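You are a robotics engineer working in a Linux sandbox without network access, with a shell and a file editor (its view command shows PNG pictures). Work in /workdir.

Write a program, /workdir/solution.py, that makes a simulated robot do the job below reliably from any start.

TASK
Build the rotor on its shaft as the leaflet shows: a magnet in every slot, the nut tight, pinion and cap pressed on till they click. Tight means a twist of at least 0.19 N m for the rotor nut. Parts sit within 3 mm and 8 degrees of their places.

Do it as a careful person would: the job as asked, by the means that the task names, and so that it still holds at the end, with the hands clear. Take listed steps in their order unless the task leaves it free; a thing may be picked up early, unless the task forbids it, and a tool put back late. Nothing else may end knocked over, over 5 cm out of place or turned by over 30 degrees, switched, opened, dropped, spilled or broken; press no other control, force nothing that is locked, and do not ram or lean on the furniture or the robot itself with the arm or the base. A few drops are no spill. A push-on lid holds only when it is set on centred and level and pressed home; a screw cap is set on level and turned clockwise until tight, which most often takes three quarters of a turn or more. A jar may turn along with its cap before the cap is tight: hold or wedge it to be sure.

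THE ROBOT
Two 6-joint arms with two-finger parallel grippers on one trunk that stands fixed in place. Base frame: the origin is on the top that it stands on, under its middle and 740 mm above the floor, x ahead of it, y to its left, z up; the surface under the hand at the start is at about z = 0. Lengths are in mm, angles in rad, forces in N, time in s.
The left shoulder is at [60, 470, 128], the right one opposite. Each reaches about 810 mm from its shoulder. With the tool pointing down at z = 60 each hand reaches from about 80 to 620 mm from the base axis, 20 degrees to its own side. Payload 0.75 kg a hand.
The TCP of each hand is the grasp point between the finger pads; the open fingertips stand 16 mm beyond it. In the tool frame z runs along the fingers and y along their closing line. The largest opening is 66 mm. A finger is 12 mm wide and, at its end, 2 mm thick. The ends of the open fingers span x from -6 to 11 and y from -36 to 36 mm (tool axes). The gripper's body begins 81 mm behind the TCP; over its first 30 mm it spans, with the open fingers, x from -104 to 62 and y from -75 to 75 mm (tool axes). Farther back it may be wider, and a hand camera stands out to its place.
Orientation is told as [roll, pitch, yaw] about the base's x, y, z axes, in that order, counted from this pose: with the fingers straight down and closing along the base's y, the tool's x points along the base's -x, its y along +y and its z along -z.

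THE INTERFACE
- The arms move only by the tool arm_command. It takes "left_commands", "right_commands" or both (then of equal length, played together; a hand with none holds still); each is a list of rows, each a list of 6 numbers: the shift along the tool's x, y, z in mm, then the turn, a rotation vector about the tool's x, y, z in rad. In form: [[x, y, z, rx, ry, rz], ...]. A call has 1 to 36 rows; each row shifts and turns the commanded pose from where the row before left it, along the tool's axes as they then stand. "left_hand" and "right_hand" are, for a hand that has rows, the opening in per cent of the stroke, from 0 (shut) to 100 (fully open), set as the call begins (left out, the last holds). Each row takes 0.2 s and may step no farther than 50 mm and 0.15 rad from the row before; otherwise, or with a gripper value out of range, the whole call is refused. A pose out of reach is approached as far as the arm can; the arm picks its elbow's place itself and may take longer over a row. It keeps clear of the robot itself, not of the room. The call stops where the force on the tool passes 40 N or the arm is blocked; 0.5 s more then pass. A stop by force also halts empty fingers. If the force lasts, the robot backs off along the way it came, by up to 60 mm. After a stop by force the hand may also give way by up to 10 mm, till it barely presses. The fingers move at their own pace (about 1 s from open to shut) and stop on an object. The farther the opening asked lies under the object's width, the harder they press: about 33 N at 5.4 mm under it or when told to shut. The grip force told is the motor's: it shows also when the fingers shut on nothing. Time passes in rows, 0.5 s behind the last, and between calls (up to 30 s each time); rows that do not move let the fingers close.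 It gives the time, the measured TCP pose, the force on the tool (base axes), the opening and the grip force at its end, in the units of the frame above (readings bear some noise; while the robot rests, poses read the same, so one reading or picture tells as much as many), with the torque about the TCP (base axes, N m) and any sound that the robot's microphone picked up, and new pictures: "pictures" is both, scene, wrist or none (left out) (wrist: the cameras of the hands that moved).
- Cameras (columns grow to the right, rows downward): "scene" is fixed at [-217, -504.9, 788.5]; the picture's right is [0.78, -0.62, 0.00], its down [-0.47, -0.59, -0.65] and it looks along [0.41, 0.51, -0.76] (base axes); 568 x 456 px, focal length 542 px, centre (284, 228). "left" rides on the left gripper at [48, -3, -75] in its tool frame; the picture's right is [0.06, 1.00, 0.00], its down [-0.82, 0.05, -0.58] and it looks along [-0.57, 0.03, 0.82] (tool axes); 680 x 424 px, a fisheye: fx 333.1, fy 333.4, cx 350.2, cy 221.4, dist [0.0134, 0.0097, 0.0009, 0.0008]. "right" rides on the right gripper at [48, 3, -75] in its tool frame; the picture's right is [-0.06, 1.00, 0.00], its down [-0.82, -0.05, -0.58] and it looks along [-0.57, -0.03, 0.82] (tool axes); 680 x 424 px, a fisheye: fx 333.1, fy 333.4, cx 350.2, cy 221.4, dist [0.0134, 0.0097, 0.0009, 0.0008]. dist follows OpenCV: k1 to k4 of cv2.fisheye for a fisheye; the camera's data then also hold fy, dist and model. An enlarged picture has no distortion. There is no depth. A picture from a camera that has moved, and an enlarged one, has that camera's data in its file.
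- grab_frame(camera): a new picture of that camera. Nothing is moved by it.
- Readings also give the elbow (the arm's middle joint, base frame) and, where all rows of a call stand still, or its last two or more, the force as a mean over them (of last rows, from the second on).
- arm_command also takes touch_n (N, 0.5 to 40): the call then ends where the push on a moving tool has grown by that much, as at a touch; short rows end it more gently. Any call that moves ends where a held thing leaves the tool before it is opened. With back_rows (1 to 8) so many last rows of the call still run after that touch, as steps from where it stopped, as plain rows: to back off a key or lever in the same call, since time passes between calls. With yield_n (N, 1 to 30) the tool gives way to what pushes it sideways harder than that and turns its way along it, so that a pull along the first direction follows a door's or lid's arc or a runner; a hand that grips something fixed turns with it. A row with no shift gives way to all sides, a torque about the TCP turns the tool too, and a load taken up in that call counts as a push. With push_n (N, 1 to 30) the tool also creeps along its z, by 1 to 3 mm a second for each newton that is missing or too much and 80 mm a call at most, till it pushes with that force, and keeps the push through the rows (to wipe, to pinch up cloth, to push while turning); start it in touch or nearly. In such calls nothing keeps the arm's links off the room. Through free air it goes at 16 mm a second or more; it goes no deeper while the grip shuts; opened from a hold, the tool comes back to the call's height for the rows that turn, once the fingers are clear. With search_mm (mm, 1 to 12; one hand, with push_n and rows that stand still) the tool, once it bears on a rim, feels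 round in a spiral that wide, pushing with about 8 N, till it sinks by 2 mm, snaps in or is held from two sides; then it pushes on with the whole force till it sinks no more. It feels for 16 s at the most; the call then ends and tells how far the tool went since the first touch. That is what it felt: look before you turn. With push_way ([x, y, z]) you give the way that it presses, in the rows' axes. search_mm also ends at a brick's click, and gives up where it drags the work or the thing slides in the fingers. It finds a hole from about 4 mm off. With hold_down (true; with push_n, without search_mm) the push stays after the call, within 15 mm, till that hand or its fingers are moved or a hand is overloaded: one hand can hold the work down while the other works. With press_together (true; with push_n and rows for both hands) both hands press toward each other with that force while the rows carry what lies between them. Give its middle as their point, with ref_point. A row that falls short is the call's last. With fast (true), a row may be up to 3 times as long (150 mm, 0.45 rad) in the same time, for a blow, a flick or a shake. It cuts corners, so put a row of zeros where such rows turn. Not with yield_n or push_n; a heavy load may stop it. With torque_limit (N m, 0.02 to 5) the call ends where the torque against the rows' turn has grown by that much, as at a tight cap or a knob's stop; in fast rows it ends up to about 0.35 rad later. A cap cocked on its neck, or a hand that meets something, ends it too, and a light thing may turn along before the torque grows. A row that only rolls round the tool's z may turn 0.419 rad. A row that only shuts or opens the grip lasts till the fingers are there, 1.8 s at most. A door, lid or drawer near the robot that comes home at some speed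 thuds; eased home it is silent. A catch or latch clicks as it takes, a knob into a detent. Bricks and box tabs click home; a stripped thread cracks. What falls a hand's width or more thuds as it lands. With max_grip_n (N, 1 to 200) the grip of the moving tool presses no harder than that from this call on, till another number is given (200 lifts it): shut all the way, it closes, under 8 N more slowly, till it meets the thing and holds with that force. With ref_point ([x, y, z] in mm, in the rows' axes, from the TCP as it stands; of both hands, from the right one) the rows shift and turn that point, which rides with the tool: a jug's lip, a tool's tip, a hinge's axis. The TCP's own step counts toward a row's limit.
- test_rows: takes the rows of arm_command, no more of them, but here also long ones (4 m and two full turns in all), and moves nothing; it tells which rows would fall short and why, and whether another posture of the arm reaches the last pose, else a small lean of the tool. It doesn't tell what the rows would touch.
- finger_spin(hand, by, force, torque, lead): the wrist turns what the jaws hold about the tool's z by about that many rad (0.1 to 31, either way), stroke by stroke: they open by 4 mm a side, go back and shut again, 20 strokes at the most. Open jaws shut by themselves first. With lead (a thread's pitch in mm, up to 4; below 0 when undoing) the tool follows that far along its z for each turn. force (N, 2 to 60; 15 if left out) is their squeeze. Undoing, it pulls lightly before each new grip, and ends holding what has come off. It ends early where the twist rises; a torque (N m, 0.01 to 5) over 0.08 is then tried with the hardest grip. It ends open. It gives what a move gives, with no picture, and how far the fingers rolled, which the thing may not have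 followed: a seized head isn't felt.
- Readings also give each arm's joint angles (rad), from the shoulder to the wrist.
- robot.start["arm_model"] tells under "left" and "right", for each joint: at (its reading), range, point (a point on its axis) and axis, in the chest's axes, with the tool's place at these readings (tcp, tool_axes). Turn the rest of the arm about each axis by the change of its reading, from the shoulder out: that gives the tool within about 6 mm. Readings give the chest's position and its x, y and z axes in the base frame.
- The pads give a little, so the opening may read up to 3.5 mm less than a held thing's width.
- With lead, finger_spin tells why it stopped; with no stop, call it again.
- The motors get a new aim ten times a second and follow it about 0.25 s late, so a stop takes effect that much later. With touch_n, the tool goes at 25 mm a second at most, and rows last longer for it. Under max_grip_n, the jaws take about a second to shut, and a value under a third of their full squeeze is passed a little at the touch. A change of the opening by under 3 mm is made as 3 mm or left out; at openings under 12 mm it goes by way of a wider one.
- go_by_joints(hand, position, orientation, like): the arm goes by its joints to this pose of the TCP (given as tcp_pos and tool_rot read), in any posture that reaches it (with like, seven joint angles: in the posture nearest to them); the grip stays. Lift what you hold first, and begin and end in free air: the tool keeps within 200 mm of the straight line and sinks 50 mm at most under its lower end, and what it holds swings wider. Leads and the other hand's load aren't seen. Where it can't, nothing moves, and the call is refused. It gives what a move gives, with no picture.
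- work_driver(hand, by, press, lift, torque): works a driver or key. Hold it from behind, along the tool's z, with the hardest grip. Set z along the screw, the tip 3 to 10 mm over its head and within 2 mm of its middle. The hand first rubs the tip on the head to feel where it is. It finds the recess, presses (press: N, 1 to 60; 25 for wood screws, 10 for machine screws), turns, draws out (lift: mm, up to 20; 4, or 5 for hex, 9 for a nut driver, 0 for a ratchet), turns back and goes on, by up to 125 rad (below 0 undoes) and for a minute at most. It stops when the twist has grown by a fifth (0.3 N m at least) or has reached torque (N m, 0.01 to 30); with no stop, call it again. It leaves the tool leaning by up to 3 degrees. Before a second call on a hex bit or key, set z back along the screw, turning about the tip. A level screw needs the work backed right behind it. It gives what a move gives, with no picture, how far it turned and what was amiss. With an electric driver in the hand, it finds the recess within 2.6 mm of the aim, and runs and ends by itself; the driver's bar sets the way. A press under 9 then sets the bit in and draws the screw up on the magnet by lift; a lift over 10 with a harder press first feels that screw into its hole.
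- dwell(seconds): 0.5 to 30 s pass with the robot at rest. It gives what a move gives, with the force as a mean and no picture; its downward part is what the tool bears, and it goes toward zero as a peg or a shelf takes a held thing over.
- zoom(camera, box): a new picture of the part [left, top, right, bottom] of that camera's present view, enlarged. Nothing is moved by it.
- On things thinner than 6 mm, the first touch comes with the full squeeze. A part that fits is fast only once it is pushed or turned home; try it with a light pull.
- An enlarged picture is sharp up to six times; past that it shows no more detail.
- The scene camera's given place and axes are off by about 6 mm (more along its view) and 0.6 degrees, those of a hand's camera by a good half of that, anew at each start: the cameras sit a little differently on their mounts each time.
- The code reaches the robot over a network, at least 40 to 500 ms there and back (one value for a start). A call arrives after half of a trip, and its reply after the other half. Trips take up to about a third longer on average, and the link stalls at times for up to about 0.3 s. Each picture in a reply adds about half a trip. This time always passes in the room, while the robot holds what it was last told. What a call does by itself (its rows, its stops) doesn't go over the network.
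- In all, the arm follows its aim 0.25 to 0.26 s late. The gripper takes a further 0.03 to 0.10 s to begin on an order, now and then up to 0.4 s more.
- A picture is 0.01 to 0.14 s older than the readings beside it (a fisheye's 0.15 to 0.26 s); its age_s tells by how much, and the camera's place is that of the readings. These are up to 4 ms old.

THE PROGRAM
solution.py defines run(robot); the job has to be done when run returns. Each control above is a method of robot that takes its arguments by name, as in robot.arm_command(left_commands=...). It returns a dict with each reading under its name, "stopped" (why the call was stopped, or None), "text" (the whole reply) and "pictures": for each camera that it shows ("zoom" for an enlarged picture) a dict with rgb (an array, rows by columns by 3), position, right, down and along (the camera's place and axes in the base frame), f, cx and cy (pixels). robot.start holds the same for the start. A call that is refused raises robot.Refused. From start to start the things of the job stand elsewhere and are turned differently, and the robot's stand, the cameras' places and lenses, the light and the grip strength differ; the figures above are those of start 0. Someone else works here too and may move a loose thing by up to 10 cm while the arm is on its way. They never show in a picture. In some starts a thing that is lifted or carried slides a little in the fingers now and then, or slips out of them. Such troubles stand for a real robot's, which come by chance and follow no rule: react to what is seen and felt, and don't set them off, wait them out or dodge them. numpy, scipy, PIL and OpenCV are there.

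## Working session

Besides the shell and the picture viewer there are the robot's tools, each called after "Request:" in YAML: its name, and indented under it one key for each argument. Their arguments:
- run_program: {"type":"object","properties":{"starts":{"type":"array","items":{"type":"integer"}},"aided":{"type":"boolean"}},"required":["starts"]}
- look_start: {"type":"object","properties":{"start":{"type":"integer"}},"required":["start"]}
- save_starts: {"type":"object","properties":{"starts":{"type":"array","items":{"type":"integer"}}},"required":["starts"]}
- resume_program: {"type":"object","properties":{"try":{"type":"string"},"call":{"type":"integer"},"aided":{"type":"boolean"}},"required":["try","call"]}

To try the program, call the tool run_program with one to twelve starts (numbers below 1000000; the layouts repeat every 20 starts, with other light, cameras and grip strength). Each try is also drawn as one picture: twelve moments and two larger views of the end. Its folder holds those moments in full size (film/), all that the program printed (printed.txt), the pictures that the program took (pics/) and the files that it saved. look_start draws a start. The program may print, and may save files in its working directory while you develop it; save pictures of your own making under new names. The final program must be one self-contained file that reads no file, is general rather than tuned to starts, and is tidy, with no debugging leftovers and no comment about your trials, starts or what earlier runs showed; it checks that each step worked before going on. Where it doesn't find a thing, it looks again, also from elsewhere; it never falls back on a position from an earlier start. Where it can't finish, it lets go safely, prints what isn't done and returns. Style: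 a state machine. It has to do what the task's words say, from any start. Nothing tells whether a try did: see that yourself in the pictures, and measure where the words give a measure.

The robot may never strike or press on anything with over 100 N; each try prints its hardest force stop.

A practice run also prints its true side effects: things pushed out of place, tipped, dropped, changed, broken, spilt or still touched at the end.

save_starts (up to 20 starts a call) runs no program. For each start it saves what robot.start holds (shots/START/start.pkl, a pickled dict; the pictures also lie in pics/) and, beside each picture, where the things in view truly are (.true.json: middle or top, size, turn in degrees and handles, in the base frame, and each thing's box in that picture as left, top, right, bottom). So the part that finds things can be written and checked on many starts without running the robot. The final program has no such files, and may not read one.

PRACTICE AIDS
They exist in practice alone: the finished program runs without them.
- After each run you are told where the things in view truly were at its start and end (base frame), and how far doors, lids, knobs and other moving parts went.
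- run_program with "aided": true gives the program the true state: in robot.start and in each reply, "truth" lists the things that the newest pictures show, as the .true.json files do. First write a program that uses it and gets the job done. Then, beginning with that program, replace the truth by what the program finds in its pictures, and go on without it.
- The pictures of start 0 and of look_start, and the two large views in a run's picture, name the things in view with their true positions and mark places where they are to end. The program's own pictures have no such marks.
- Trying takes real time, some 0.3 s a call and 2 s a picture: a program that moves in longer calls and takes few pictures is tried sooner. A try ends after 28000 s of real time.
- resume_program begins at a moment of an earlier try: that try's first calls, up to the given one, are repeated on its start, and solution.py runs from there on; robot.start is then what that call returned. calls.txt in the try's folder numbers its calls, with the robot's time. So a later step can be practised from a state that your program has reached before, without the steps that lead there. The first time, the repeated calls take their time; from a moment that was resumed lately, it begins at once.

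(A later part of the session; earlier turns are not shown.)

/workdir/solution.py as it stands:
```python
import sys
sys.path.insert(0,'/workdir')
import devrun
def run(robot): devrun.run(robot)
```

```bash
cd /workdir && cat src/g_hand.py src/h_work.py
```

```text
# ---------------------------------------------------------------- an arm that is told true poses

# The hand's body as boxes in its own axes: x from, x to, half width, height of the underside.
BODY = [(-62, -30, 25, 84), (-48, 40, 75, 86), (40, 60, 45, 100), (60, 115, 35, 104), (-45, 45, 45, 190)]
EXACT = [0.03] * 3 + [3e-4] * 3
SCALES = (0.92, 0.96, 1.0, 1.04, 1.08)
FINE_SCALES = (0.96, 0.98, 1.0, 1.02, 1.04)


def clearance(hand, opening, posts):
    """The least distance of a hand from upright posts (x, y, radius, top)."""
    fingers = [(-8.4 - 0.2 * top, 1.7 + 0.3 * top, opening / 2 + 1.6 + 0.45 * top, foot)
               for foot, top in ((0, 8), (8, 20), (20, 45), (45, 70))]
    low, high, half, under = np.array(fingers + BODY, float).T[..., None]
    x, y = ((posts[:, :2] - hand[:2, 3]) @ rot([0, 0, yaw_of(hand)])[:2, :2]).T
    pitch = between(upright(0, 0, 0, yaw_of(hand)), hand)[4]
    x = x / np.cos(pitch) - under * np.tan(pitch)
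    beside = np.hypot(np.maximum(np.maximum(low - x, x - high), 0), np.maximum(np.abs(y) - half, 0)) - posts[:, 2]
    under = under * np.cos(pitch) - np.clip(x + np.sign(pitch) * posts[:, 2], low, high) * np.sin(pitch)
    return np.maximum(beside, hand[2, 3] + under - posts[:, 3]).min()


def drum(pose, radius, foot, top):
    """The corners of an upright cylinder."""
    return apply(pose, np.vstack([arc(radius, z, count=24)[:, :3] for z in (foot, top)]))


class Arm(Eye):
    """Moves the hand to true poses, and looks."""

    def __init__(self, robot, side):
        super().__init__(robot, side)
        self.sign = 1 if side == "left" else -1
        self.shoulder = self.chain.points[0, :2]
        self.wide = Picture(robot.start["pictures"][side])
        self.hub = np.array([200.0, 150.0 * self.sign])
        self.parking = upright(230, 380 * self.sign, 264, -self.sign * np.pi / 2)

    def posture(self, pose):
        joints = self.chain.posture(pose) - self.offsets
        joints[ROLL] = wrap(joints[ROLL])
        if self.chain.room(joints) < 0:
            raise Trouble("a pose is out of reach")
        return joints

    def facing(self, x, y, z, roll=0.0):
        """The upright pose at a place in which the wrist has about this roll."""
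        dx, dy = np.array([x, y]) - self.shoulder
        return upright(x, y, z, np.arctan2(dy, dx) + roll * np.sign(self.chain.axes[ROLL, 2]))

    def comfort(self, poses, opening, posts):
        """How much room the hand and the joints have in the tightest of these poses, up to 25."""
        try:
            rooms = [150 * self.chain.room(self.posture(pose)) for pose in poses]
        except Trouble:
            return -np.inf
        return min(25, *rooms, *(clearance(pose, opening, posts) for pose in poses))

    def reaches(self, x, y, z):
        """Whether the upright hand gets to a place with the elbow still bent."""
        try:
            return self.chain.room(self.posture(self.facing(x, y, z))) > 0.07
        except Trouble:
            return False

    def route(self, poses, step):
        path = [self.joints]
        for pose in poses:
            path += self.chain.line(path[-1], self.posture(pose), step)
        return path[1:]

    def move(self, path, **options):
        if not self.follow(path, **options):
            raise Trouble("the %s arm was stopped" % self.side)

    def go(self, *poses, step=30, **options):
        self.move(self.route(poses, step), **options)

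    def travel(self, goal, height, posts, **options):
        """Go to a pose at a safe height: straight, or by way of the hub where the hand can turn freely."""
        now = self.hand()
        first, last = (raised(pose, max(height - pose[2, 3], 0)) for pose in (now, goal))
        level = max(height, min(first[2, 3], last[2, 3]))
        turn = [self.facing(*self.hub, level, joints[ROLL]) for joints in (self.joints, self.posture(goal))]
        best = (-np.inf, None)
        for middle in ([], turn):
            with suppress(Trouble):
                path = self.route(([first] if first[2, 3] > now[2, 3] + 2 else []) + middle + [last], 30)
                rooms = [clearance(self.hand(joints), self.width, posts) for joints in path]
                room = min(min(rooms) - min(rooms[0], rooms[-1], 25), -2)
                best = max(best, (room, path), key=lambda pair: pair[0])
        if best[1] is None:
            raise Trouble("there is no way to a pose")
        down = self.chain.line(best[1][-1], self.posture(goal), 20) if last[2, 3] > goal[2, 3] else []
        self.move(best[1] + down, **options)

    def park(self, height, posts):
        self.travel(self.parking, height, posts)

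    def set_fingers(self, opening, **options):
        self.command([[0] * 6], opening, **options)

    def unfingered(self, picture):
        for body in finger_bodies(self.width):
            picture.cover(apply(inv(self.mount), body))
        return picture

    def look(self, points, fingers_too=False):
        """An enlarged picture that holds these points of the bench, as far as they are in view."""
        size = np.array(self.wide.rgb.shape[1::-1])
        pixels = np.clip(self.wide.project(apply(inv(self.camera()), points)), 0, size)
        side = int(np.clip(np.ptp(pixels, axis=0).max(), 114, size[1]))
        corner = np.clip((pixels.min(0) + pixels.max(0) - side) / 2, 0, size - side).astype(int)
        reply = self.robot.zoom(camera=self.side, box=[*corner.tolist(), *(corner + side).tolist()])
        picture = self.develop(reply["pictures"]["zoom"])
        return picture if fingers_too else self.unfingered(picture)

    def glance(self):
        """The camera's whole view."""
        picture = self.unfingered(self.develop(self.robot.grab_frame(camera=self.side)["pictures"][self.side]))
        cv2.circle(picture.clear, tuple(picture.centre.astype(int).tolist()), 480, 0, 220)
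        return picture

    def find_fingertips(self):
        shape = fingers(self.width)
        picture = self.look(apply(self.hand(), shape.edges[:, :3] * [2, 1.25, 1]), fingers_too=True)
        return self.measure(picture, shape, HELD, np.eye(4), [0.05] * 3 + [1e-3] * 3, 9, 0, SCALES) is not None


# ---------------------------------------------------------------- the parts and their order

# grip: the part's pose in the upright hand; leans: how the hand may be pitched from that; turn: the angle between
# equally good grips; fits: the same for its seat; rest: the height at which it is laid out; stub: how far it reaches
# below its origin; weight: its load in N; push: the opening for pressing on it, and the height of the face pressed.
Part = namedtuple("Part", "shape width opening grip leans turn fits rest stub weight push")
FREE, KEYED = np.pi / 12, 2 * np.pi
PARTS = {
    "ring": Part(RING, 56, 66, upright(-3, 0, -1.5), [0, 0.25], FREE, KEYED, 0, 0, 2.0, (30, 8)),
    "core": Part(CORE, 56, 66, upright(-3, 0, -6), [0, 0.25], FREE, KEYED, 0, 0, 3.4, (26, 20)),
    "magnet": Part(MAGNET, 18, 28, upright(-2.5, 0, -13), [0, 0.25, -0.3], np.pi, np.pi, 6, 0, 0, (12.5, 20)),
    "nut": Part(NUT, 24, 40, upright(0, 0, -2.7), [0], np.pi / 3, FREE, 0, 0, 0, None),
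    "pinion": Part(PINION, 20.6, 36, upright(-3, 0, -3, np.pi / 12), [0], np.pi / 6, FREE, 20, 12, 0, (13.5, 14)),
    "bearing": Part(BEARING, 30, 44, upright(-3, 0, -2.5), [0], FREE, FREE, 0, 0, 0, (20, 9)),
    "cap": Part(CAP, 17, 32, upright(-3, 0, -6), [0], FREE, FREE, 0, 0, 0, (0, 15)),
}
CLICKING = ("pinion", "cap")

# seat: the height at which the part ends; mouth: the height at which it begins to enter.
Step = namedtuple("Step", "kind seat mouth slot", defaults=[None])
PINION_TOP = SHAFT_TOP + JOURNAL_TOP
STEPS = [Step("ring", COLLAR, SHAFT_TOP),
         Step("core", 54, SHAFT_TOP), *(Step("magnet", 54, 74, slot) for slot in range(6)),
         Step("core", 74, SHAFT_TOP), *(Step("magnet", 74, 94, slot) for slot in range(6)),
         Step("ring", 94, SHAFT_TOP), Step("nut", STACK_TOP, SHAFT_TOP), Step("pinion", SHAFT_TOP, SHAFT_TOP),
         Step("bearing", SHAFT_TOP + GEAR_HEIGHT - 0.3, PINION_TOP), Step("cap", PINION_TOP - 9.2, PINION_TOP)]


# ---------------------------------------------------------------- what is known of the work

Spot = namedtuple("Spot", "kind side place score pocket state", defaults=[None, "find"])
POCKETS = [upright(x, y, PARTS["magnet"].rest) for y in (33, -33) for x in range(-90, 91, 36)]
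POLE = [(0, 0, 25, 999), (0, 0, 45, 60)]
LEAFLET_SLOPE = [(0, 30), (16, 60), (32, 90), (50, 135)]
LOW_THINGS = {"blue": 6.4, "red": 12.0, "warm": 20.0}  # the heights of the fixture's plate, the tray and the block
LOOK_HEIGHT, LEAN_BACK, STEEP = 62.0, -0.2, -0.88
LINES = (170, 240, 130, 205)
LEANS = sorted(product(np.linspace(-0.09, 0.09, 5), repeat=2), key=norm)
STEADY, SLID = [0.5, 0.2, 2.5, 0.003, 0.006, 0.05], [2.5, 0.3, 2.5, 0.02, 0.08, 0.06]


def turns(angle):
    return [upright(0, 0, 0, yaw) for yaw in np.arange(0, 2 * np.pi - 0.01, angle)]


class Work:
    """Keeps track of the parts on the bench, in the hand and on the shaft, and measures them."""

    def __init__(self, robot):
        self.robot = robot
        self.arms = {side: Arm(robot, side) for side in ("right", "left")}
        self.arm = self.spot = self.held = self.core = self.tray = None
        self.spots, self.duds, self.mishaps, self.yaws = [], [], [], []
        self.emptied, self.leaflet, self.low_things = set(), {}, {}

    @property
    def done(self):
        return len(self.yaws)

    @property
    def step(self):
        return STEPS[self.done]

    @property
    def part(self):
        return PARTS[self.step.kind]

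    def top(self):
        """The height of the rotor as it stands."""
        return max([SHAFT_TOP] + [step.seat + PARTS[step.kind].shape.height for step in STEPS[:self.done]])

    def safe_height(self):
        """The height of the fingertips at which they and their load pass over everything."""
        return self.top() + 18 + (0 if self.held is None else self.part.stub - self.held[2, 3])

    def posts(self, but=None):
        """What stands in the way of the arm at work, as upright posts, but for what stands at a place."""
        arm = self.arm
        x, y = arm.fixture[:2, 3]
        posts = [*POLE, (*arm.shoulder, 92, 999), (*arm.shoulder, 110, 25),
                 (x, y, 28, STACK_TOP), (x, y, 14, self.top()), *self.leaflet.get(arm.side, [])]
        for spot in self.spots:
            shape = PARTS[spot.kind].shape
            if spot.side == arm.side and spot.score > 0.6 and (but is None or norm(spot.place[:2, 3] - but) > 25):
                posts.append((*spot.place[:2, 3], shape.radius, spot.place[2, 3] + shape.height))
        return np.array(posts, float)

    def all_posts(self, above):
        """The posts and the low things of the bench, as far as they rise above a height."""
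        posts = np.vstack([self.posts(), *self.low_things[self.arm.side]])
        return posts[posts[:, 3] > above]

    def rotor(self):
        """The fixture's shape with the parts on it. Only those that sit without play lend it their edges."""
        rotor = FIXTURE
        for step, yaw in zip(STEPS, self.yaws):
            shape = PARTS[step.kind].shape
            if step.slot is None:
                posts = [(radius, step.seat + foot, step.seat + top)
                         for radius, foot, top in [(shape.radius + 1, 0, shape.level), *shape.posts]]
                firm = step.kind in ("nut", "pinion")
                rotor = rotor.within(posts, [moved(upright(0, 0, step.seat, yaw), shape.edges)] * firm)
        if self.step.seat >= STACK_TOP:
            rotor.face, rotor.level = STACK.face, STACK.level
        return rotor

    def seat(self):
        """Where the part in work is to end, in the arm's frame."""
        step = self.step
        if step.slot is None:
            return self.arm.fixture @ upright(0, 0, step.seat)
        return self.arm.fixture @ self.core @ upright(0, 0, 0, SLOT_ANGLES[step.slot]) @ upright(SLOT_RADIUS, 0, 0)

    def load(self):
        """The corners of a body that holds the part in the fingers, in the hand's axes."""
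        shape = self.part.shape
        if self.step.kind == "magnet":
            return apply(self.held, [(x, y, z) for x in (-3.5, 3.5) for y in (-10, 10) for z in (-0.5, 21)])
        return drum(self.held, shape.radius + 1.5, -1 - self.part.stub, shape.height + 1)

    def behind_shaft(self, hand):
        """Whether the shaft is on the camera's side of the fingertips."""
        return apply(inv(hand), self.arm.fixture[:3, 3] + [0, 0, hand[2, 3]])[0] < 0

    def gripping(self):
        return abs(self.arm.width - self.part.width) < 3.5

    # ------------------------------------------------------------ choosing poses

    def hand_over_seat(self, height, fit, held, aside=0.0):
        """The hand's pose that has the part's lowest point at this height over the mouth of its seat."""
        step = self.step
        hand = raised(self.seat() @ fit, step.mouth + self.part.stub + height - step.seat) @ inv(held)
        return frame(rot([0, 0, yaw_of(hand)]) @ [aside, 0, 0]) @ hand

    def best_fit(self, held):
        """The room that the best turn of the part on its seat leaves the arm, and that turn."""
        arm, part, posts = self.arm, self.part, np.array(POLE, float)
        aside = 0 if self.step.kind == "magnet" else part.shape.radius + 8
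        options = []
        for fit in turns(part.fits):
            poses = [self.hand_over_seat(16, fit, held, way) for way in (0, aside)]
            room = arm.comfort(poses, part.width, posts)
            if self.step.kind == "magnet":
                room -= 22 * self.behind_shaft(poses[0])
            elif room > -np.inf:
                room -= abs(arm.posture(poses[0])[ROLL])
            options.append((room, fit))
        return max(options, key=lambda option: option[0])

    def best_grip(self, place, keyed):
        """The hand's pose for taking the part at a place that leaves the most room and has not failed before."""
        arm, part, posts = self.arm, self.part, self.posts(place[:2, 3])
        leans = part.leans if arm.reaches(*self.seat()[:2, 3], self.step.mouth + 25) else [LEAN_BACK]
        options = []
        for turn, lean in product(turns(part.turn), leans):
            hand = pitched(place @ turn @ inv(part.grip), lean)
            room = arm.comfort([hand, hovering(hand, place, part)], part.opening, posts) - 30 * abs(lean)
            room -= 15 * self.failures(hand)
            if room > -np.inf:
                room = min(room, self.best_fit(inv(hand) @ place)[0] + 5) if keyed else room
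                options.append((room - 2 * abs(arm.posture(hand)[ROLL] - arm.joints[ROLL]), hand))
        room, hand = max(options, key=lambda option: option[0], default=(-np.inf, None))
        if room == -np.inf:
            raise Trouble("the %s is out of reach" % self.step.kind)
        return hand

    def failures(self, hand):
        """How often something has gone wrong with the hand in about this pose."""
        return sum(norm((pose - hand)[:2, 3]) < 30 and norm(between(pose, hand)[3:]) < 0.2 for pose in self.mishaps)

    def best_stray_grip(self, place, shape):
        """The hand's pose for taking a fallen magnet, and the width that it then grips."""
        arm, posts, options = self.arm, self.all_posts(place[2, 3] + 1), []
        widths, height = ((18, 20), 0) if shape is FLAT_MAGNET else ((18, 5), 10)
        for quarter, lean in product(range(4), (0, 0.25, -0.25, 0.45, -0.45)):
            hand = pinch(place @ upright(0, 0, height, quarter * np.pi / 2), lean)
            room = arm.comfort([hand, raised(hand, 30)], widths[quarter % 2] + 8, posts)
            options.append((room - 8 * abs(lean) - 15 * self.failures(hand), hand, widths[quarter % 2]))
        return max(options, key=lambda option: option[0])[1:]

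    def clearing(self):
        """A free place for a magnet, at which the leaning hand has room to stand it up."""
        arm, posts = self.arm, self.all_posts(0)
        places = [upright(*arm.shoulder, 0, -swing * arm.sign) @ upright(reach, 0, 0, np.pi + yaw)
                  for swing, yaw, reach in product((0.5, 0.35, 0.7, 0.2, 1, 1.3), (0.7, -0.7, 1.2, -1.2), (230, 270))]
        return max(places, key=lambda place: arm.comfort(flip(place), 28, posts))

    def use(self, side):
        """Put one arm to work, with the other out of its way."""
        if self.arm not in (None, self.arms[side]):
            self.arm.park(self.safe_height(), self.posts())
        self.arm = self.arms[side]
        self.arm.clicks = 0
        return self.arm

    def travel(self, goal, **options):
        self.arm.travel(goal, self.safe_height(), self.posts(), **options)

    # ------------------------------------------------------------ looking at the rotor

    def look(self, points=()):
        """A picture of these points. The part in the fingers is measured in it, then left out of it."""
        arm, part = self.arm, self.part
        if self.held is None:
            return arm.look(points)
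        if not self.gripping():
            raise Trouble("the %s is not in the fingers" % self.step.kind)
        small = self.step.kind == "magnet"
        picture = arm.look([*points, *apply(arm.hand(), self.load() * [1.3, 1.3, 1])], fingers_too=small)
        if small and len(points) and self.behind_shaft(arm.hand()):
            picture.cover(apply(inv(arm.camera()), drum(arm.fixture, 9, STACK_TOP, SHAFT_TOP)))
        held = arm.measure(picture, part.shape, HELD, self.held, STEADY, 3, 0, FINE_SCALES, 0.72)
        for tilt in (0, 0.2, -0.2, 0.4, -0.4):
            if held is None:
                guess = frame((-3, 0, 4)) @ pitched(np.eye(4), tilt) @ frame((3, 0, -4)) @ self.held
                held = arm.measure(picture, part.shape, HELD, guess, SLID, 7, 0.15, SCALES, 0.7)
        if held is None:
            raise Trouble("the %s does not show in the fingers" % self.step.kind)
        self.held = held
        picture.cover(apply(inv(arm.mount), self.load()))
        return arm.unfingered(picture)

    def look_at_fixture(self, reach=4.0):
        """Measure the fixture. Gives the picture, or None if it does not show."""
        arm, wide = self.arm, reach > 10
        picture = self.look([*drum(arm.fixture, 60, 0, 0), *drum(arm.fixture, 16, STACK_TOP, self.top())])
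        found = arm.measure(picture, self.rotor(), FIXED, np.eye(4), EXACT, reach, 0.1 * wide,
                            SCALES if wide else (1.0,), 0.5)
        return None if found is None else picture

    def look_at_core(self):
        """Measure the top core with its empty slots. Gives the picture, or None if it does not show."""
        arm = self.arm
        picture = self.look(drum(arm.fixture @ self.core, 32, 20, 20))
        shape = Shape(28, 20, 0, [arc(28, 20), SLOTS[len(SLOTS) // 6 * self.step.slot:]], [keyed_bore(20)],
                      [(9, 0, SHAFT_TOP - self.core[2, 3])])
        core = arm.measure(picture, shape, FIXED, self.core, [0.2, 0.2, 0.1, 0.002, 0.002, 0.02], 4)
        if core is None:
            return None
        self.core = upright(*core[:2, 3], self.core[2, 3], yaw_of(core))
        return picture

    def look_at_seat(self):
        return self.look_at_core() if self.step.kind == "magnet" else self.look_at_fixture()

    def look_at_fitted(self, proud):
        """The place on the fixture of the part in work, sought about so far above its seat, or None."""
        arm, step, part = self.arm, self.step, self.part
        if step.kind == "magnet":
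            picture = self.look_at_core()
            seat = inv(arm.fixture) @ self.seat()
            flush = picture and arm.measure(picture, SUNK_MAGNET, FIXED, seat, [0.3, 0.3, 0.2, 0.01, 0.01, 0.03],
                                            0.5, least=0.7)
            if flush is not None or picture is None:
                return flush
            return arm.measure(picture, LOOSE_MAGNET, FIXED, raised(seat, proud), [0.5, 0.5, 3, 0.04, 0.04, 0.03],
                               3.5, 0, SCALES, 0.8)
        guess = raised(self.seat(), proud)
        picture = arm.look(drum(guess, part.shape.radius + 8, 0, part.shape.height))
        keyed = part.fits == KEYED
        shape = part.shape.within([(11.2 if keyed else 8.1, 0, SHAFT_TOP - guess[2, 3])] * (step.mouth == SHAFT_TOP))
        axis = (inv(guess) @ arm.hand())[:3, 1]
        for tilt in (0, 0.25, -0.25)[:3 if proud > 3 else 1]:
            place = inv(arm.fixture) @ guess @ frame(rotation=rot(axis * tilt))
            place = arm.measure(picture, shape, FIXED, place, [0.4, 0.4, 3.5, 0.06, 0.06, 0.1], 5,
                                0.1 if keyed else np.pi, SCALES, 0.7)
            if place is not None:
                break
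        return place

    # ------------------------------------------------------------ looking over the bench

    def look_at_stray(self, place, shapes, reach):
        """The place and the shape of a fallen magnet near a place, or None."""
        arm = self.arm
        picture = arm.look(drum(place, reach + 14, -5, 25))
        for shape in shapes:
            found = arm.measure(picture, shape, BENCH, place, [reach, reach, reach / 2, 0.02, 0.02, 0.2],
                                reach, np.pi, FINE_SCALES, 0.75)
            if found is not None:
                floor = min([0, *LOW_THINGS.values()], key=lambda height: abs(height - found[2, 3]))
                return upright(*found[:2, 3], floor, yaw_of(found)), shape
        return None

    def lock_on(self, picture, spot, lean):
        """Try to fit the fixture near a spot, with a guess at how far the hand leans from its readings."""
        arm = self.arm
        arm.offsets[[FOREARM, WRIST]], arm.fixture = lean, upright(*spot, 0, np.pi)
        found, _ = match(picture, FIXTURE, arm.sight(picture, FIXED, np.eye(4)), 30, 1, SCALES[::2])[0]
        found = arm.camera(picture) @ found
        arm.fixture = upright(*found[:2, 3], 0, yaw_of(found))
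        return arm.measure(picture, FIXTURE, FIXED, np.eye(4), EXACT, 15, 0.1, SCALES, 0.7) is not None

    def calibrate(self, bench):
        """Find the fixture, and learn the arm's offsets by looking at it from three sides."""
        arm = self.arm
        for spot, _ in bench.find("fixture", [(arm.shoulder, 130), ((0, 0), 80)], 0.25):
            toward = (spot - arm.shoulder) / norm(spot - arm.shoulder)
            arm.offsets[[FOREARM, WRIST]], arm.fixture = 0, upright(*spot, 0, np.pi)
            self.travel(arm.facing(*(spot - 50 * toward), 160))
            pictures = [arm.look(drum(arm.fixture, 85, 0, 60))]
            if any(self.lock_on(pictures[0], spot, lean) for lean in LEANS):
                break
        else:
            raise Trouble("the fixture is not to be found")
        for roll in (1.9, -1.9, 0):
            self.travel(arm.facing(*(arm.fixture[:2, 3] - 15 * toward), SHAFT_TOP + 25, roll))
            pictures.append(self.look_at_fixture(15))
        if None in pictures:
            raise Trouble("the fixture does not show from all sides")
        arm.fixture = arm.fixture @ min(turns(np.pi / 2), key=lambda turn: self.key_brightness(pictures, turn))

    def key_brightness(self, pictures, turn):
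        """How bright the pictures are where the black key would be if the fixture had this turn."""
        values = []
        for picture in pictures:
            pose = self.arm.sight(picture, FIXED, turn)
            pixels = picture.project(apply(pose, FIXTURE.shown(KEY, inv(pose)[:3, 3])[:, :3]))[None]
            if pixels.size:
                values += picture.sample(picture.smooth, pixels)[picture.sees(pixels)].max(1).tolist()
        return np.median(values) if values else np.inf

    def scan(self, x):
        """Pictures of the arm's side of the bench, taken along a line."""
        arm, pictures = self.arm, []
        for y, pitch in ((310, 0.25), (200, 0.25), (90, 0.25), (90, 0)):
            self.travel(pitched(upright(x, y * arm.sign, 224, -arm.sign * np.pi / 2), pitch), opening=66)
            pictures.append(arm.glance())
        return pictures

    def chart(self, pictures):
        """Note what the pictures of the arm at work show on the bench."""
        arm = self.arm
        for picture in pictures:
            picture.cover(apply(inv(arm.camera(picture)), drum(arm.fixture, 29, COLLAR, STACK_TOP)))
        bench = BenchMap(arm, pictures)
        skip = [(arm.fixture[:2, 3], 55), (arm.shoulder, 120), (arm.shoulder - [120, 0], 130), ((0, 0), 60),
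                ((200, -600 * arm.sign), 540)]
        self.spots = [spot for spot in self.spots if spot.side != arm.side]
        for kind in ("ring", "core", "nut", "pinion", "bearing", "cap"):
            for place, score in bench.find("block" if kind == "pinion" else kind, skip):
                self.spots.append(Spot(kind, arm.side, upright(*place, PARTS[kind].rest), score))
        bolts = [(apply(arm.fixture @ turn, [32, 32, 0])[:2], 9) for turn in turns(np.pi / 2)]
        for place, score in bench.find("magnet", skip[1:] + bolts, 0.5, 8):
            self.spots.append(Spot("magnet", arm.side, upright(*place, 8), 0.4 * score, state="fetch"))
        self.low_things[arm.side] = [(x, y, 5, top) for colour, top in LOW_THINGS.items()
                                     for x, y in bench.places(colour, 6)]
        tray = bench.tray()
        if tray is not None and tray[1, 3] * arm.sign > 0:
            if self.tray is not None and tray[:3, 0] @ self.tray[:3, 0] < 0:
                tray = tray @ upright(0, 0, 0, np.pi)
            self.tray = tray
            self.spots += [Spot("magnet", arm.side, tray @ pocket, 1.0, number)
                           for number, pocket in enumerate(POCKETS) if number not in self.emptied]
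        foot = {y: x for x, y in np.unique(np.round(bench.largest("pale", 25) / 8) * 8, axis=0)[::-1]}
        self.leaflet[arm.side] = [(x + back, y, 8, top) for y, x in foot.items() for back, top in LEAFLET_SLOPE]

    def promise(self, spot):
        """How likely a spot is to hold the part in work. Each vain look at it counts against it."""
        vain = sum(norm(dud - spot.place[:2, 3]) < 15 for dud in self.duds)
        own_side = spot.place[1, 3] * self.arms[spot.side].sign > 0
        return (spot.kind == self.step.kind) * spot.score * (1.2 if own_side else 1) * 0.6 ** vain


def pinch(place, lean):
    """The pose of the hand that leans by this much and has the ends of its fingers about a place."""
    return pitched(raised(place, 5 * abs(np.sin(lean)) + 0.5), lean) @ frame((3.3, 0, 0))


def flip(place):
    """The poses of the hand that takes a flat magnet at a place, and that sets it upright there."""
    take = pinch(place @ frame((-2, 0, 0)), STEEP)
    return take, place @ pitched(upright(0, 0, 10, np.pi), np.pi / 2) @ frame((0, 0, -2.5)) @ inv(place) @ take


def hovering(hand, place, part):
    """The pose above a grip from which the hand looks at the part."""
    return raised(hand, LOOK_HEIGHT + max(place[2, 3] - part.rest, 0) - hand[2, 3])
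```

```bash
cd /workdir && cat src/i_job.py; cat x1.py; cat defaults.txt; cat build.py
```

```text
# ---------------------------------------------------------------- the job

SHIFTS = [(0, 0), (0, 0), (0, 0), (0.8, 0), (-0.8, 0), (0, 0.8), (0, -0.8), (1.5, 0), (-1.5, 0)]
FORCES = (12, 18, 25, 34, 34)
KEY_TOP = 101.0
PITCH, ROLL_END, TIGHT = 1.5, 2.9, 0.36
# How often each of these may come up in one step.
PATIENCE = {"trouble": 12, "survey": 8, "miss": 2 * len(SHIFTS), "press": len(FORCES) + 2, "stroke": 20}


class Job(Work):
    """The state machine. Each state is a method that gives the name of the next."""

    def __init__(self, robot):
        super().__init__(robot)
        self.ready = []
        self.tries = Counter()
        self.fit = self.place = None
        self.at_seat, self.proud, self.reason = False, 0.0, ""

    def run(self, state="prepare"):
        while state:
            try:
                state = getattr(self, state)()
            except (Trouble, self.robot.Refused) as trouble:
                self.reason = str(trouble)
                self.tries["trouble"] += 1
                worn_out = any(self.tries[what] > limit for what, limit in PATIENCE.items())
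                state = {"give_up": "finish", "finish": None}.get(state, "give_up" if worn_out else "recover")
        if self.done < len(STEPS):
            print("Not done (%s): %s" % (self.reason, ", ".join(step.kind for step in STEPS[self.done:])))

    def count(self, what, complaint):
        """Count one more try of a kind. Gives the number of those before it."""
        self.tries[what] += 1
        if self.tries[what] > PATIENCE[what]:
            raise Trouble(complaint % self.step.kind)
        return self.tries[what] - 1

    def in_vain(self):
        """Note that the part was not at the spot. Gives the next state."""
        self.duds.append(self.spot.place[:2, 3])
        return "choose" if self.tries["survey"] else "survey"

    def move_magnet(self, take, put, width):
        """Grip a fallen magnet with the hand in one pose, and let go of it in another."""
        arm = self.arm
        arm.go(raised(take, -1), step=5, free=False)
        arm.set_fingers(0)
        if not -4 < arm.width - width < 1.5:
            raise Trouble("the fingers missed the fallen magnet")
        put = put @ inv(take) @ raised(take, (arm.hand() - take)[2, 3])
        self.travel(raised(put, 15))
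        arm.go(raised(put, -1.5), step=4, free=False)
        arm.anchor()
        arm.set_fingers(width + 10)
        arm.go(raised(arm.hand(), 30), step=8)

    def regrip_nut(self):
        """Let go of the nut, roll back and take it by its flats."""
        arm, part = self.arm, self.part
        arm.anchor()
        arm.set_fingers(part.opening)
        arm.twist(part.turn / 2 - ROLL_END - arm.wound())
        picture = arm.look(drum(arm.fixture, 32, STACK_TOP, SHAFT_TOP))
        arm.measure(picture, STACK, FIXED, np.eye(4), [0.3, 0.3, 0.1, 0.002, 0.002, 0.01], 4, 0, FINE_SCALES)
        nut = self.look_at_fitted(self.proud)
        if nut is None:
            raise Trouble("the nut does not show on the shaft")
        self.proud = nut[2, 3] - self.step.seat
        hand = arm.fixture @ upright(0, 0, nut[2, 3], yaw_of(nut)) @ inv(part.grip)
        hand = hand @ upright(0, 0, 0, part.turn * round(yaw_of(inv(hand) @ arm.hand()) / part.turn))
        if arm.hand()[2, 3] > hand[2, 3] + 6:
            arm.go(raised(hand, arm.hand()[2, 3] - hand[2, 3]), hand, step=8)
        arm.settle(arm.posture(hand), 0.7, 0.8)
        arm.set_fingers(0)
        if not self.gripping():
            raise Trouble("the fingers missed the nut")

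    # ------------------------------------------------------------ states

    def prepare(self):
        """Get each arm to know its fingertips, the fixture and its side of the bench."""
        if self.arm is None:
            for arm in self.arms.values():
                arm.go(arm.parking, opening=66)
        for side in self.arms:
            if side not in self.ready:
                arm = self.use(side)
                arm.forget()
                if not arm.find_fingertips():
                    arm.go(arm.parking @ frame((25 * self.tries["trouble"] % 110 + 25, 0, 0)))
                    raise Trouble("the fingertips do not show")
                pictures = self.scan(LINES[self.tries["trouble"] % len(LINES)])
                self.calibrate(BenchMap(arm, pictures))
                self.chart(pictures)
                self.ready.append(side)
        self.tries.clear()
        return "choose"

    def choose(self):
        """Choose the likeliest place of the next part."""
        if self.done == len(STEPS):
            return "finish"
        self.at_seat = False
        spot = max(self.spots, key=self.promise, default=None)
        if spot is None or self.promise(spot) < max(0.5 - 0.15 * self.tries["survey"], 0.1):
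            return "survey"
        self.spot = spot
        self.spots = [other for other in self.spots if other is not spot]
        self.use(spot.side)
        if self.step.slot == 0:
            self.core = upright(0, 0, self.step.seat)
        return spot.state

    def survey(self):
        """Look over the bench again: by turns with each arm, and from other places each time."""
        before = self.count("survey", "no %s is to be found")
        if before == 3:
            self.emptied.clear()
        sides = sorted(self.arms, key=lambda side: self.spot is not None and side != self.spot.side)
        self.use(sides[before // 2 % 2])
        self.chart(self.scan(LINES[(before % 2 + before // 4 * 2) % len(LINES)]))
        return "choose"

    def find(self):
        """Look at the part from above, till the hand stands as it will take it."""
        arm, part, place = self.arm, self.part, self.spot.place
        self.duds.append(place[:2, 3])
        self.travel(hovering(self.best_grip(place, False), place, part), opening=part.opening)
        reach, turn = (9, 0.15) if self.step.kind == "magnet" else (18, np.pi)
        shape, least = (LOOSE_MAGNET, 0.75) if self.step.kind == "magnet" else (part.shape, 0.6)
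        for _ in range(3):
            picture = arm.look(drum(place, part.shape.radius + reach, 0, part.shape.height))
            place = arm.measure(picture, shape, BENCH, place, [reach, reach, 0.4, 0.003, 0.003, 0.2],
                                reach, turn, FINE_SCALES, least)
            if place is None:
                return self.in_vain()
            place = upright(*place[:2, 3], self.spot.place[2, 3], yaw_of(place))
            hover = hovering(self.best_grip(place, part.fits == KEYED), place, part)
            step = between(arm.hand(), hover)
            if norm(step[:2]) < 10 and norm(step[3:]) < 0.35:
                break
            if norm(step[3:]) < 0.6:
                arm.go(hover)
            else:
                self.travel(hover)
            reach, turn = 6, 0.1
        self.place = place
        self.spots = [spot for spot in self.spots if norm(spot.place[:2, 3] - place[:2, 3]) > 20]
        return "pick"

    def fetch(self):
        """Look at a fallen magnet and move it to a clearing, as it lies."""
        arm, place = self.arm, self.spot.place
        self.duds.append(place[:2, 3])
        views = [arm.facing(*place[:2, 3], self.safe_height(), roll) for roll in (0, 1.5, -1.5, 2.7)]
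        self.travel(max(views, key=lambda view: arm.comfort([view], 66, self.posts()) - 5 * self.behind_shaft(view)),
                    opening=66)
        found = self.look_at_stray(place, (FLAT_MAGNET, LOOSE_MAGNET), 18)
        if found is None:
            return self.in_vain()
        place, shape = found
        take, width = self.best_stray_grip(place, shape)
        self.travel(raised(take, 30), opening=width + 8)
        closer = self.look_at_stray(place, [shape], 5)
        if closer is not None:
            take = frame((closer[0] - place)[:3, 3]) @ take
            place = upright(*closer[0][:3, 3], yaw_of(place))
        self.place = self.clearing()
        puts = [self.place @ turn @ inv(place) @ take for turn in turns(np.pi)]
        self.move_magnet(take, max(puts, key=lambda put: arm.comfort([put], 28, self.all_posts(0))), width)
        self.spot = Spot("magnet", arm.side, self.place, 1.0)
        return "stand_up" if shape is FLAT_MAGNET else "find"

    def stand_up(self):
        """Take the flat magnet in the clearing with a leaning hand, and roll that till the magnet stands."""
        arm = self.arm
        self.travel(arm.facing(*self.place[:2, 3], LOOK_HEIGHT, arm.joints[ROLL]), opening=40)
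        found = self.look_at_stray(self.place, [FLAT_MAGNET], 10)
        if found is None:
            return "survey"
        self.place = self.place @ upright(*between(self.place, found[0])[:2], 0,
                                          wrap(yaw_of(found[0]) - yaw_of(self.place), np.pi))
        take, put = flip(self.place)
        self.travel(raised(take, 20), opening=30)
        self.move_magnet(take, put, 18)
        self.spot = self.spot._replace(place=self.place)
        return "find"

    def pick(self):
        """Take the part and see how it lies in the fingers."""
        arm, part, place = self.arm, self.part, self.place
        hand = self.best_grip(place, part.fits == KEYED)
        arm.go(raised(hand, part.shape.height + part.grip[2, 3] + 8), hand, step=12)
        if arm.hand()[2, 3] > hand[2, 3] + 5:
            raise Trouble("the fingers met something beside the %s" % self.step.kind)
        arm.settle(arm.posture(hand), 0.7, 1.0)
        arm.set_fingers(0)
        if not self.gripping():
            raise Trouble("the fingers missed the %s" % self.step.kind)
        self.held = inv(arm.hand()) @ place
        self.held[1, 3] = 0
        arm.weight = part.weight
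        arm.go(raised(arm.hand(), 25), step=8)
        self.look()
        self.emptied.add(self.spot.pocket)
        return "carry"

    def carry(self):
        """Bring the part next to its seat and look at both."""
        self.fit = self.best_fit(self.held)[1]
        if self.step.kind == "magnet":
            self.travel(self.hand_over_seat(22, self.fit, self.held))
        else:
            self.travel(self.hand_over_seat(14, self.fit, self.held, self.part.shape.radius + 8))
        if self.look_at_seat() is None:
            raise Trouble("the seat of the %s does not show" % self.step.kind)
        return "enter"

    def enter(self):
        """Line the part up over its seat and dip it in."""
        arm, kind = self.arm, self.step.kind
        shift = frame((*SHIFTS[self.tries["miss"] % len(SHIFTS)], 0))
        goal = self.hand_over_seat(0, self.fit, self.held) @ shift
        for _ in range(3):
            hover = arm.dipped(arm.posture(goal), -21 if kind == "magnet" else -6)
            if norm(arm.hand(hover)[:3, 3] - arm.hand()[:3, 3]) > 4:
                arm.move(arm.chain.line(arm.joints, hover, 10))
            arm.settle(hover, 0.35, 2.5)
            self.look_at_seat()
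            goal = self.hand_over_seat(0, self.fit, self.held) @ shift
            gap = arm.hand()[2, 3] - goal[2, 3]
            self.miss = between(goal, arm.hand(arm.dipped(arm.joints, gap)))[:2]  # dev
            if np.abs(between(goal, arm.hand(arm.dipped(arm.joints, gap)))[:2]).max() < 0.6:
                break
        self.at_seat, self.proud = True, 0.0
        arm.move([arm.dipped(arm.joints, depth) for depth in (gap / 2, gap - 1, gap + 2, gap + 5, gap + 9)], free=False)
        self.sunk = goal[2, 3] - arm.hand()[2, 3]  # dev
        if goal[2, 3] - arm.hand()[2, 3] > (0.6 if kind == "bearing" else 3.5):
            return "lower"
        arm.move([arm.dipped(arm.joints, -gap - 2)], free=False)
        self.count("miss", "the %s does not enter")
        return "enter" if kind == "magnet" else "carry"

    def lower(self):
        """Slide the part down as far as the fingers can take it, and let go of it."""
        arm, step, part = self.arm, self.step, self.part
        if step.kind == "magnet":  # the magnet draws the core toward the middle of its play on the key
            self.core = upright(*self.core[:3, 3], yaw_of(self.core) / 2)
        seated = self.hand_over_seat(step.seat - step.mouth - part.stub, self.fit, self.held)
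        if part.fits == KEYED:
            for yaw in (0, 0.04, -0.04, 0.08, -0.08):
                goal = raised(seated, KEY_TOP - 7 - step.seat) @ upright(0, 0, 0, yaw)
                arm.go(goal, step=6, free=False)
                if arm.hand()[2, 3] < goal[2, 3] + 3:
                    break
                arm.go(raised(goal, 9), step=6, free=False)
            else:
                raise Trouble("the %s does not pass the key" % step.kind)
            if step.seat < KEY_TOP - 8:
                arm.go(seated @ upright(0, 0, 0, yaw), step=6, free=False)
        elif step.kind == "magnet":
            arm.go(raised(seated, step.mouth + 3.5 - seated[2, 3]), step=6, free=False)
        elif step.kind == "bearing":
            arm.press(arm.route([raised(seated, step.mouth - 4 - step.seat)], 2), 8)
        elif step.kind != "nut":
            arm.go(seated, step=4, free=False)
        if not self.gripping():
            raise Trouble("the %s has left the fingers" % step.kind)
        self.proud = (arm.hand() @ self.held)[2, 3] - step.seat
        self.short = self.proud  # dev
        self.held, arm.weight = None, 0.0
        if step.kind == "nut":
            return "screw"
        arm.set_fingers(part.opening)
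        self.proud *= step.kind != "magnet"
        return "inspect"

    def screw(self):
        """Turn the nut by one stroke, the last of its way slowly, till it resists."""
        arm = self.arm
        if self.count("stroke", "the %s does not get tight"):
            self.regrip_nut()
        stroke = max(ROLL_END - arm.wound(), 0)
        quick = np.clip((self.proud - 0.8) * 2 * np.pi / PITCH, 0, stroke)
        if arm.twist(quick, torque_limit=0.3) and arm.twist(stroke - quick, 0.06, torque_limit=0.2):
            return "screw"
        return "tighten" if "torque grew" in arm.text and self.proud < 2.5 else "screw"

    def tighten(self):
        """Twist the seated nut in small steps, till it has borne the full torque."""
        arm, torques = self.arm, []
        while len(torques) < 14 and np.sum(np.greater(torques, TIGHT)) < 2 and arm.twist(0.015):
            torques.append(arm.torque)
        self.note = torques  # dev
        if np.sum(np.greater(torques, TIGHT - 0.06)) < 2 or not self.gripping():
            return "screw"
        arm.anchor()
        arm.set_fingers(self.part.opening)
        self.tries["tight"], self.proud = 1, 0.0
        return "inspect"

    def inspect(self):
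        """See how the part sits, and say what it still needs."""
        arm, step = self.arm, self.step
        view = upright(*self.seat()[:2, 3], step.seat + self.proud + self.part.shape.height + 15, yaw_of(arm.hand()))
        rise = max(view[2, 3] - arm.hand()[2, 3], 0)
        arm.go(raised(arm.hand(), rise), step=10)
        if not arm.reaches(*raised(view, 5)[:3, 3]):
            arm = self.use(next(side for side in self.arms if side != arm.side))
            view = arm.facing(*self.seat()[:2, 3], view[2, 3])
            self.travel(view)
            self.look_at_fixture()
        place = self.look_at_fitted(self.proud)
        for shift, proud in ((6, 0), (0, self.proud), (10, (step.mouth - step.seat) / 2), (3, step.mouth - step.seat)):
            if place is None:
                arm.go(raised(view, max(self.top() + 8 - view[2, 3], proud)) @ frame((shift, 0, 0)), step=10)
                place = self.look_at_fitted(proud)
        if place is None or place[2, 3] < step.seat - 3:
            self.at_seat = False
            raise Trouble("the %s is not on its seat" % step.kind)
        self.proud = place[2, 3] - step.seat
        self.check = between(inv(arm.fixture) @ self.seat(), place)  # dev
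        if step.kind == "nut" and (self.proud > 1.5 or not self.tries["tight"]):
            self.tries["stroke"] += 1
            return "screw"
        clicked = step.kind in CLICKING and arm.clicks > 0
        unheard = step.kind in CLICKING and not clicked and self.tries["press"] < len(FORCES)
        if unheard or self.proud > (2.0 if clicked or step.kind == "magnet" else 1.0):
            return "press"
        self.yaws.append(yaw_of(place))
        self.tries.clear()
        self.duds.clear()
        return "choose"

    def press(self):
        """Press on the part with the fingertips, harder each time."""
        arm = self.arm
        force = FORCES[min(self.count("press", "the %s does not go home"), len(FORCES) - 1)]
        opening, height = self.part.push
        home = upright(*self.seat()[:2, 3], self.step.seat + height, yaw_of(arm.hand())) @ frame((3.3, 0, 0))
        over = raised(home, max(self.proud, 0) + 4)
        clear = raised(home, max(self.top() + 6 - home[2, 3], self.proud + self.part.shape.height - height + 8))
        arm.go(clear, step=10, opening=opening)
        arm.settle(arm.posture(clear), 0.6, 2)
        arm.go(over, step=6)
        arm.settle(arm.posture(over), 0.6, 2)
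        path = arm.route([home], 2)
        arm.move(path[:2], free=False)
        arm.press(path[1:], force)
        self.proud = max(arm.hand()[2, 3] - home[2, 3], 0)
        return "inspect"

    def recover(self):
        """Take the load off the arm, get clear, and go on from where the part now is."""
        arm = self.arm
        if arm is None:
            return "prepare"
        arm.anchor()
        if len(self.ready) < len(self.arms):
            return "prepare"
        if self.done == len(STEPS):
            return "finish"
        self.mishaps.append(arm.hand())
        if arm.chain.room(arm.joints) < 0.05:
            arm.follow([np.clip(arm.joints, *(arm.chain.limits + [0.1, -0.1]).T)], free=False)
        if self.held is not None and self.gripping():
            arm.go(raised(arm.hand(), max(self.safe_height() - arm.hand()[2, 3], 5)), step=8, free=False)
            self.at_seat = False
            return "carry" if self.tries["trouble"] % 3 else "put_back"
        if self.held is not None:
            self.at_seat, self.proud = norm((arm.hand() - self.seat())[:2, 3]) < 45, 0.0
        self.held, arm.weight = None, 0.0
        if arm.width < self.part.opening - 3:
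            arm.set_fingers(self.part.opening)
        return "inspect" if self.at_seat else "survey"

    def put_back(self):
        """Set the part in the fingers down where it came from."""
        arm = self.arm
        hand = self.place @ inv(self.held)
        self.travel(raised(hand, 20))
        arm.settle(arm.posture(raised(hand, 20)), 0.5)
        arm.go(hand, step=4, free=False)
        self.held, arm.weight = None, 0.0
        arm.set_fingers(self.part.opening)
        self.emptied.discard(self.spot.pocket)
        self.spots.append(self.spot._replace(place=self.place))
        return "choose"

    def give_up(self):
        """Let go of what is in the fingers."""
        self.arm.anchor()
        if self.held is not None and self.gripping():
            self.put_back()
        self.arm.set_fingers(self.part.opening)
        return "finish"

    def finish(self):
        """Get the hand clear."""
        self.arm.park(self.safe_height(), self.posts())
        self.arm.set_fingers(66)


def run(robot):
    Job(robot).run()
job.arm.read(R.start); job.arm.order=None; job.low_things={}; R.n=194
job.spots=[s for s in job.spots if s.kind!='magnet']; job.emptied=set(range(12))
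job.held=job.part.grip.copy(); arm=job.arm
h=job.hand_over_seat(22,job.best_fit(job.held)[1],job.held); job.held=None
job.travel(h,opening=40); arm.go(raised(h,77-h[2,3]),step=5); arm.set_fingers(0); log('w',arm.width)
job.travel(arm.facing(250,-290,30)); arm.set_fingers(40)
job.run('survey')
{'mishaps':[]}
# build.py final | build.py key=value ...   (dev)
import sys,glob,json,re
src=''.join(open(f).read() for f in sorted(glob.glob('/workdir/src/[a-y]_*.py')))
compile(src,'prog','exec')
if sys.argv[1:]==['final']: src=re.sub(r'(?m)^.*# dev\n','',src); compile(src,'p','exec'); open('/workdir/solution.py','w').write(src); print(len(src.split('\n')),'lines')
else:
    states=re.findall(r'    def (\w+)\(self\):',src[src.index('- states'):])
    open('/workdir/prog.py','w').write(src+'\nSTATES=%r\n'%states)
    cfg={}
    for a in sys.argv[1:]:
        k,v=a.split('=')
        if k=='stop': v=[v.split(',')[0],int(v.split(',')[1])]
        if k=='resume': v=sorted(glob.glob(v))[0]; print(v)
        cfg[k]=v
    json.dump(cfg,open('/workdir/cfg.json','w'))
    open('/workdir/solution.py','w').write("import sys\nsys.path.insert(0,'/workdir')\nimport devrun\ndef run(robot): devrun.run(robot)\n")
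```

```bash
cd /workdir && cat cl.sh fl.sh sf.sh; ls runs/043*; ./cl.sh 043_start76 800 810 2>/dev/null | cut -c1-330
```

```text
#!/bin/bash
# cl.sh RUN from to : compact log
awk -v a=${2:-0} -v b=${3:-99999} '$1+0>=a && $1+0<=b && $1 ~ /^[0-9]+$/' runs/$1*/out.txt | grep -v "${X:- mv }\|FIND\|CHOOSE\|RELEASE\|Traceback" | sed 's/  */ /g; s/\. / /g; s/\.\]/]/g; s/-0 /0 /g; s/-0\]/0]/g; s/\[ /[/g' | cut -c1-${W:-190}
#!/bin/bash
# fl.sh RUN : one-line flow with failures
for f in runs/$1*/out.txt; do echo; echo -n "$(basename $(dirname $f)): "; awk '$3 ~ /^[A-Z_]+$/ && $3!="TEXT" && $3!="TROUBLE" {s=tolower(substr($3,1,3)); if ($3=="CHOOSE"&&$4!=d){d=$4; printf "\n%s@%s:",$4,$1} if (s!="cho") printf " %s",s; if(s=="fet")printf "%s",$1} /FAIL/{printf "[F%s %s]",$4,$8} $3=="TROUBLE"{$1=$2=$3=""; printf " <%s>",substr($0,4)} /Error/{print}' $f | grep -v ": fin pic car ent low ins$" | tr '\n' ';'; done; echo
python3 sm.py $1 | grep -v "^ *[0-9]* [a-z]* @[0-9]*/[0-9]*s m([^)]*) su[0-9]* sh[0-9-]* z[0-9.-]*$" | sed -E 's/<[0-9]+:arm_command None heard: snap>/SNAP/g; s/<[0-9]+:arm_command stopped in row [0-9]+ \([a-z]+ hand\): the torque grew[^>]*>/TQ/g; s/ @([0-9]+)\/[0-9]+s/@\1/; s/PRESS@[0-9]+/P/g; s/m\([^)]*\) //g; s/\[\[.*, ([0-9.]+)\]\]/T\1/' | grep -v "FINISH@[0-9]*$" | tr '\n' ';' | sed -E 's/([0-9]{3}_start)/\n\1/g' | cut -c1-${W:-900}; echo
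calls.txt
ck
film
film.png
log.pkl
m
out.txt
pics
printed.txt
solution.py
 805 1896.6 see 180 r bench r10 q0.66 v1.00 s1 FAIL
 805 1896.6 FETCH 11 magnet
 807 1904.8 TEXT arm_command None right hand out of reach, approached as far as the arm can: row 11 (row 11: the arm would meet the robot's body; short by 4.0 mm and 0.017 rad)
 807 1904.8 TROUBLE the right arm was stopped
 807 1904.8 RECOVER 11 magnet
 808 1905.8 SURVEY 11 magnet
```

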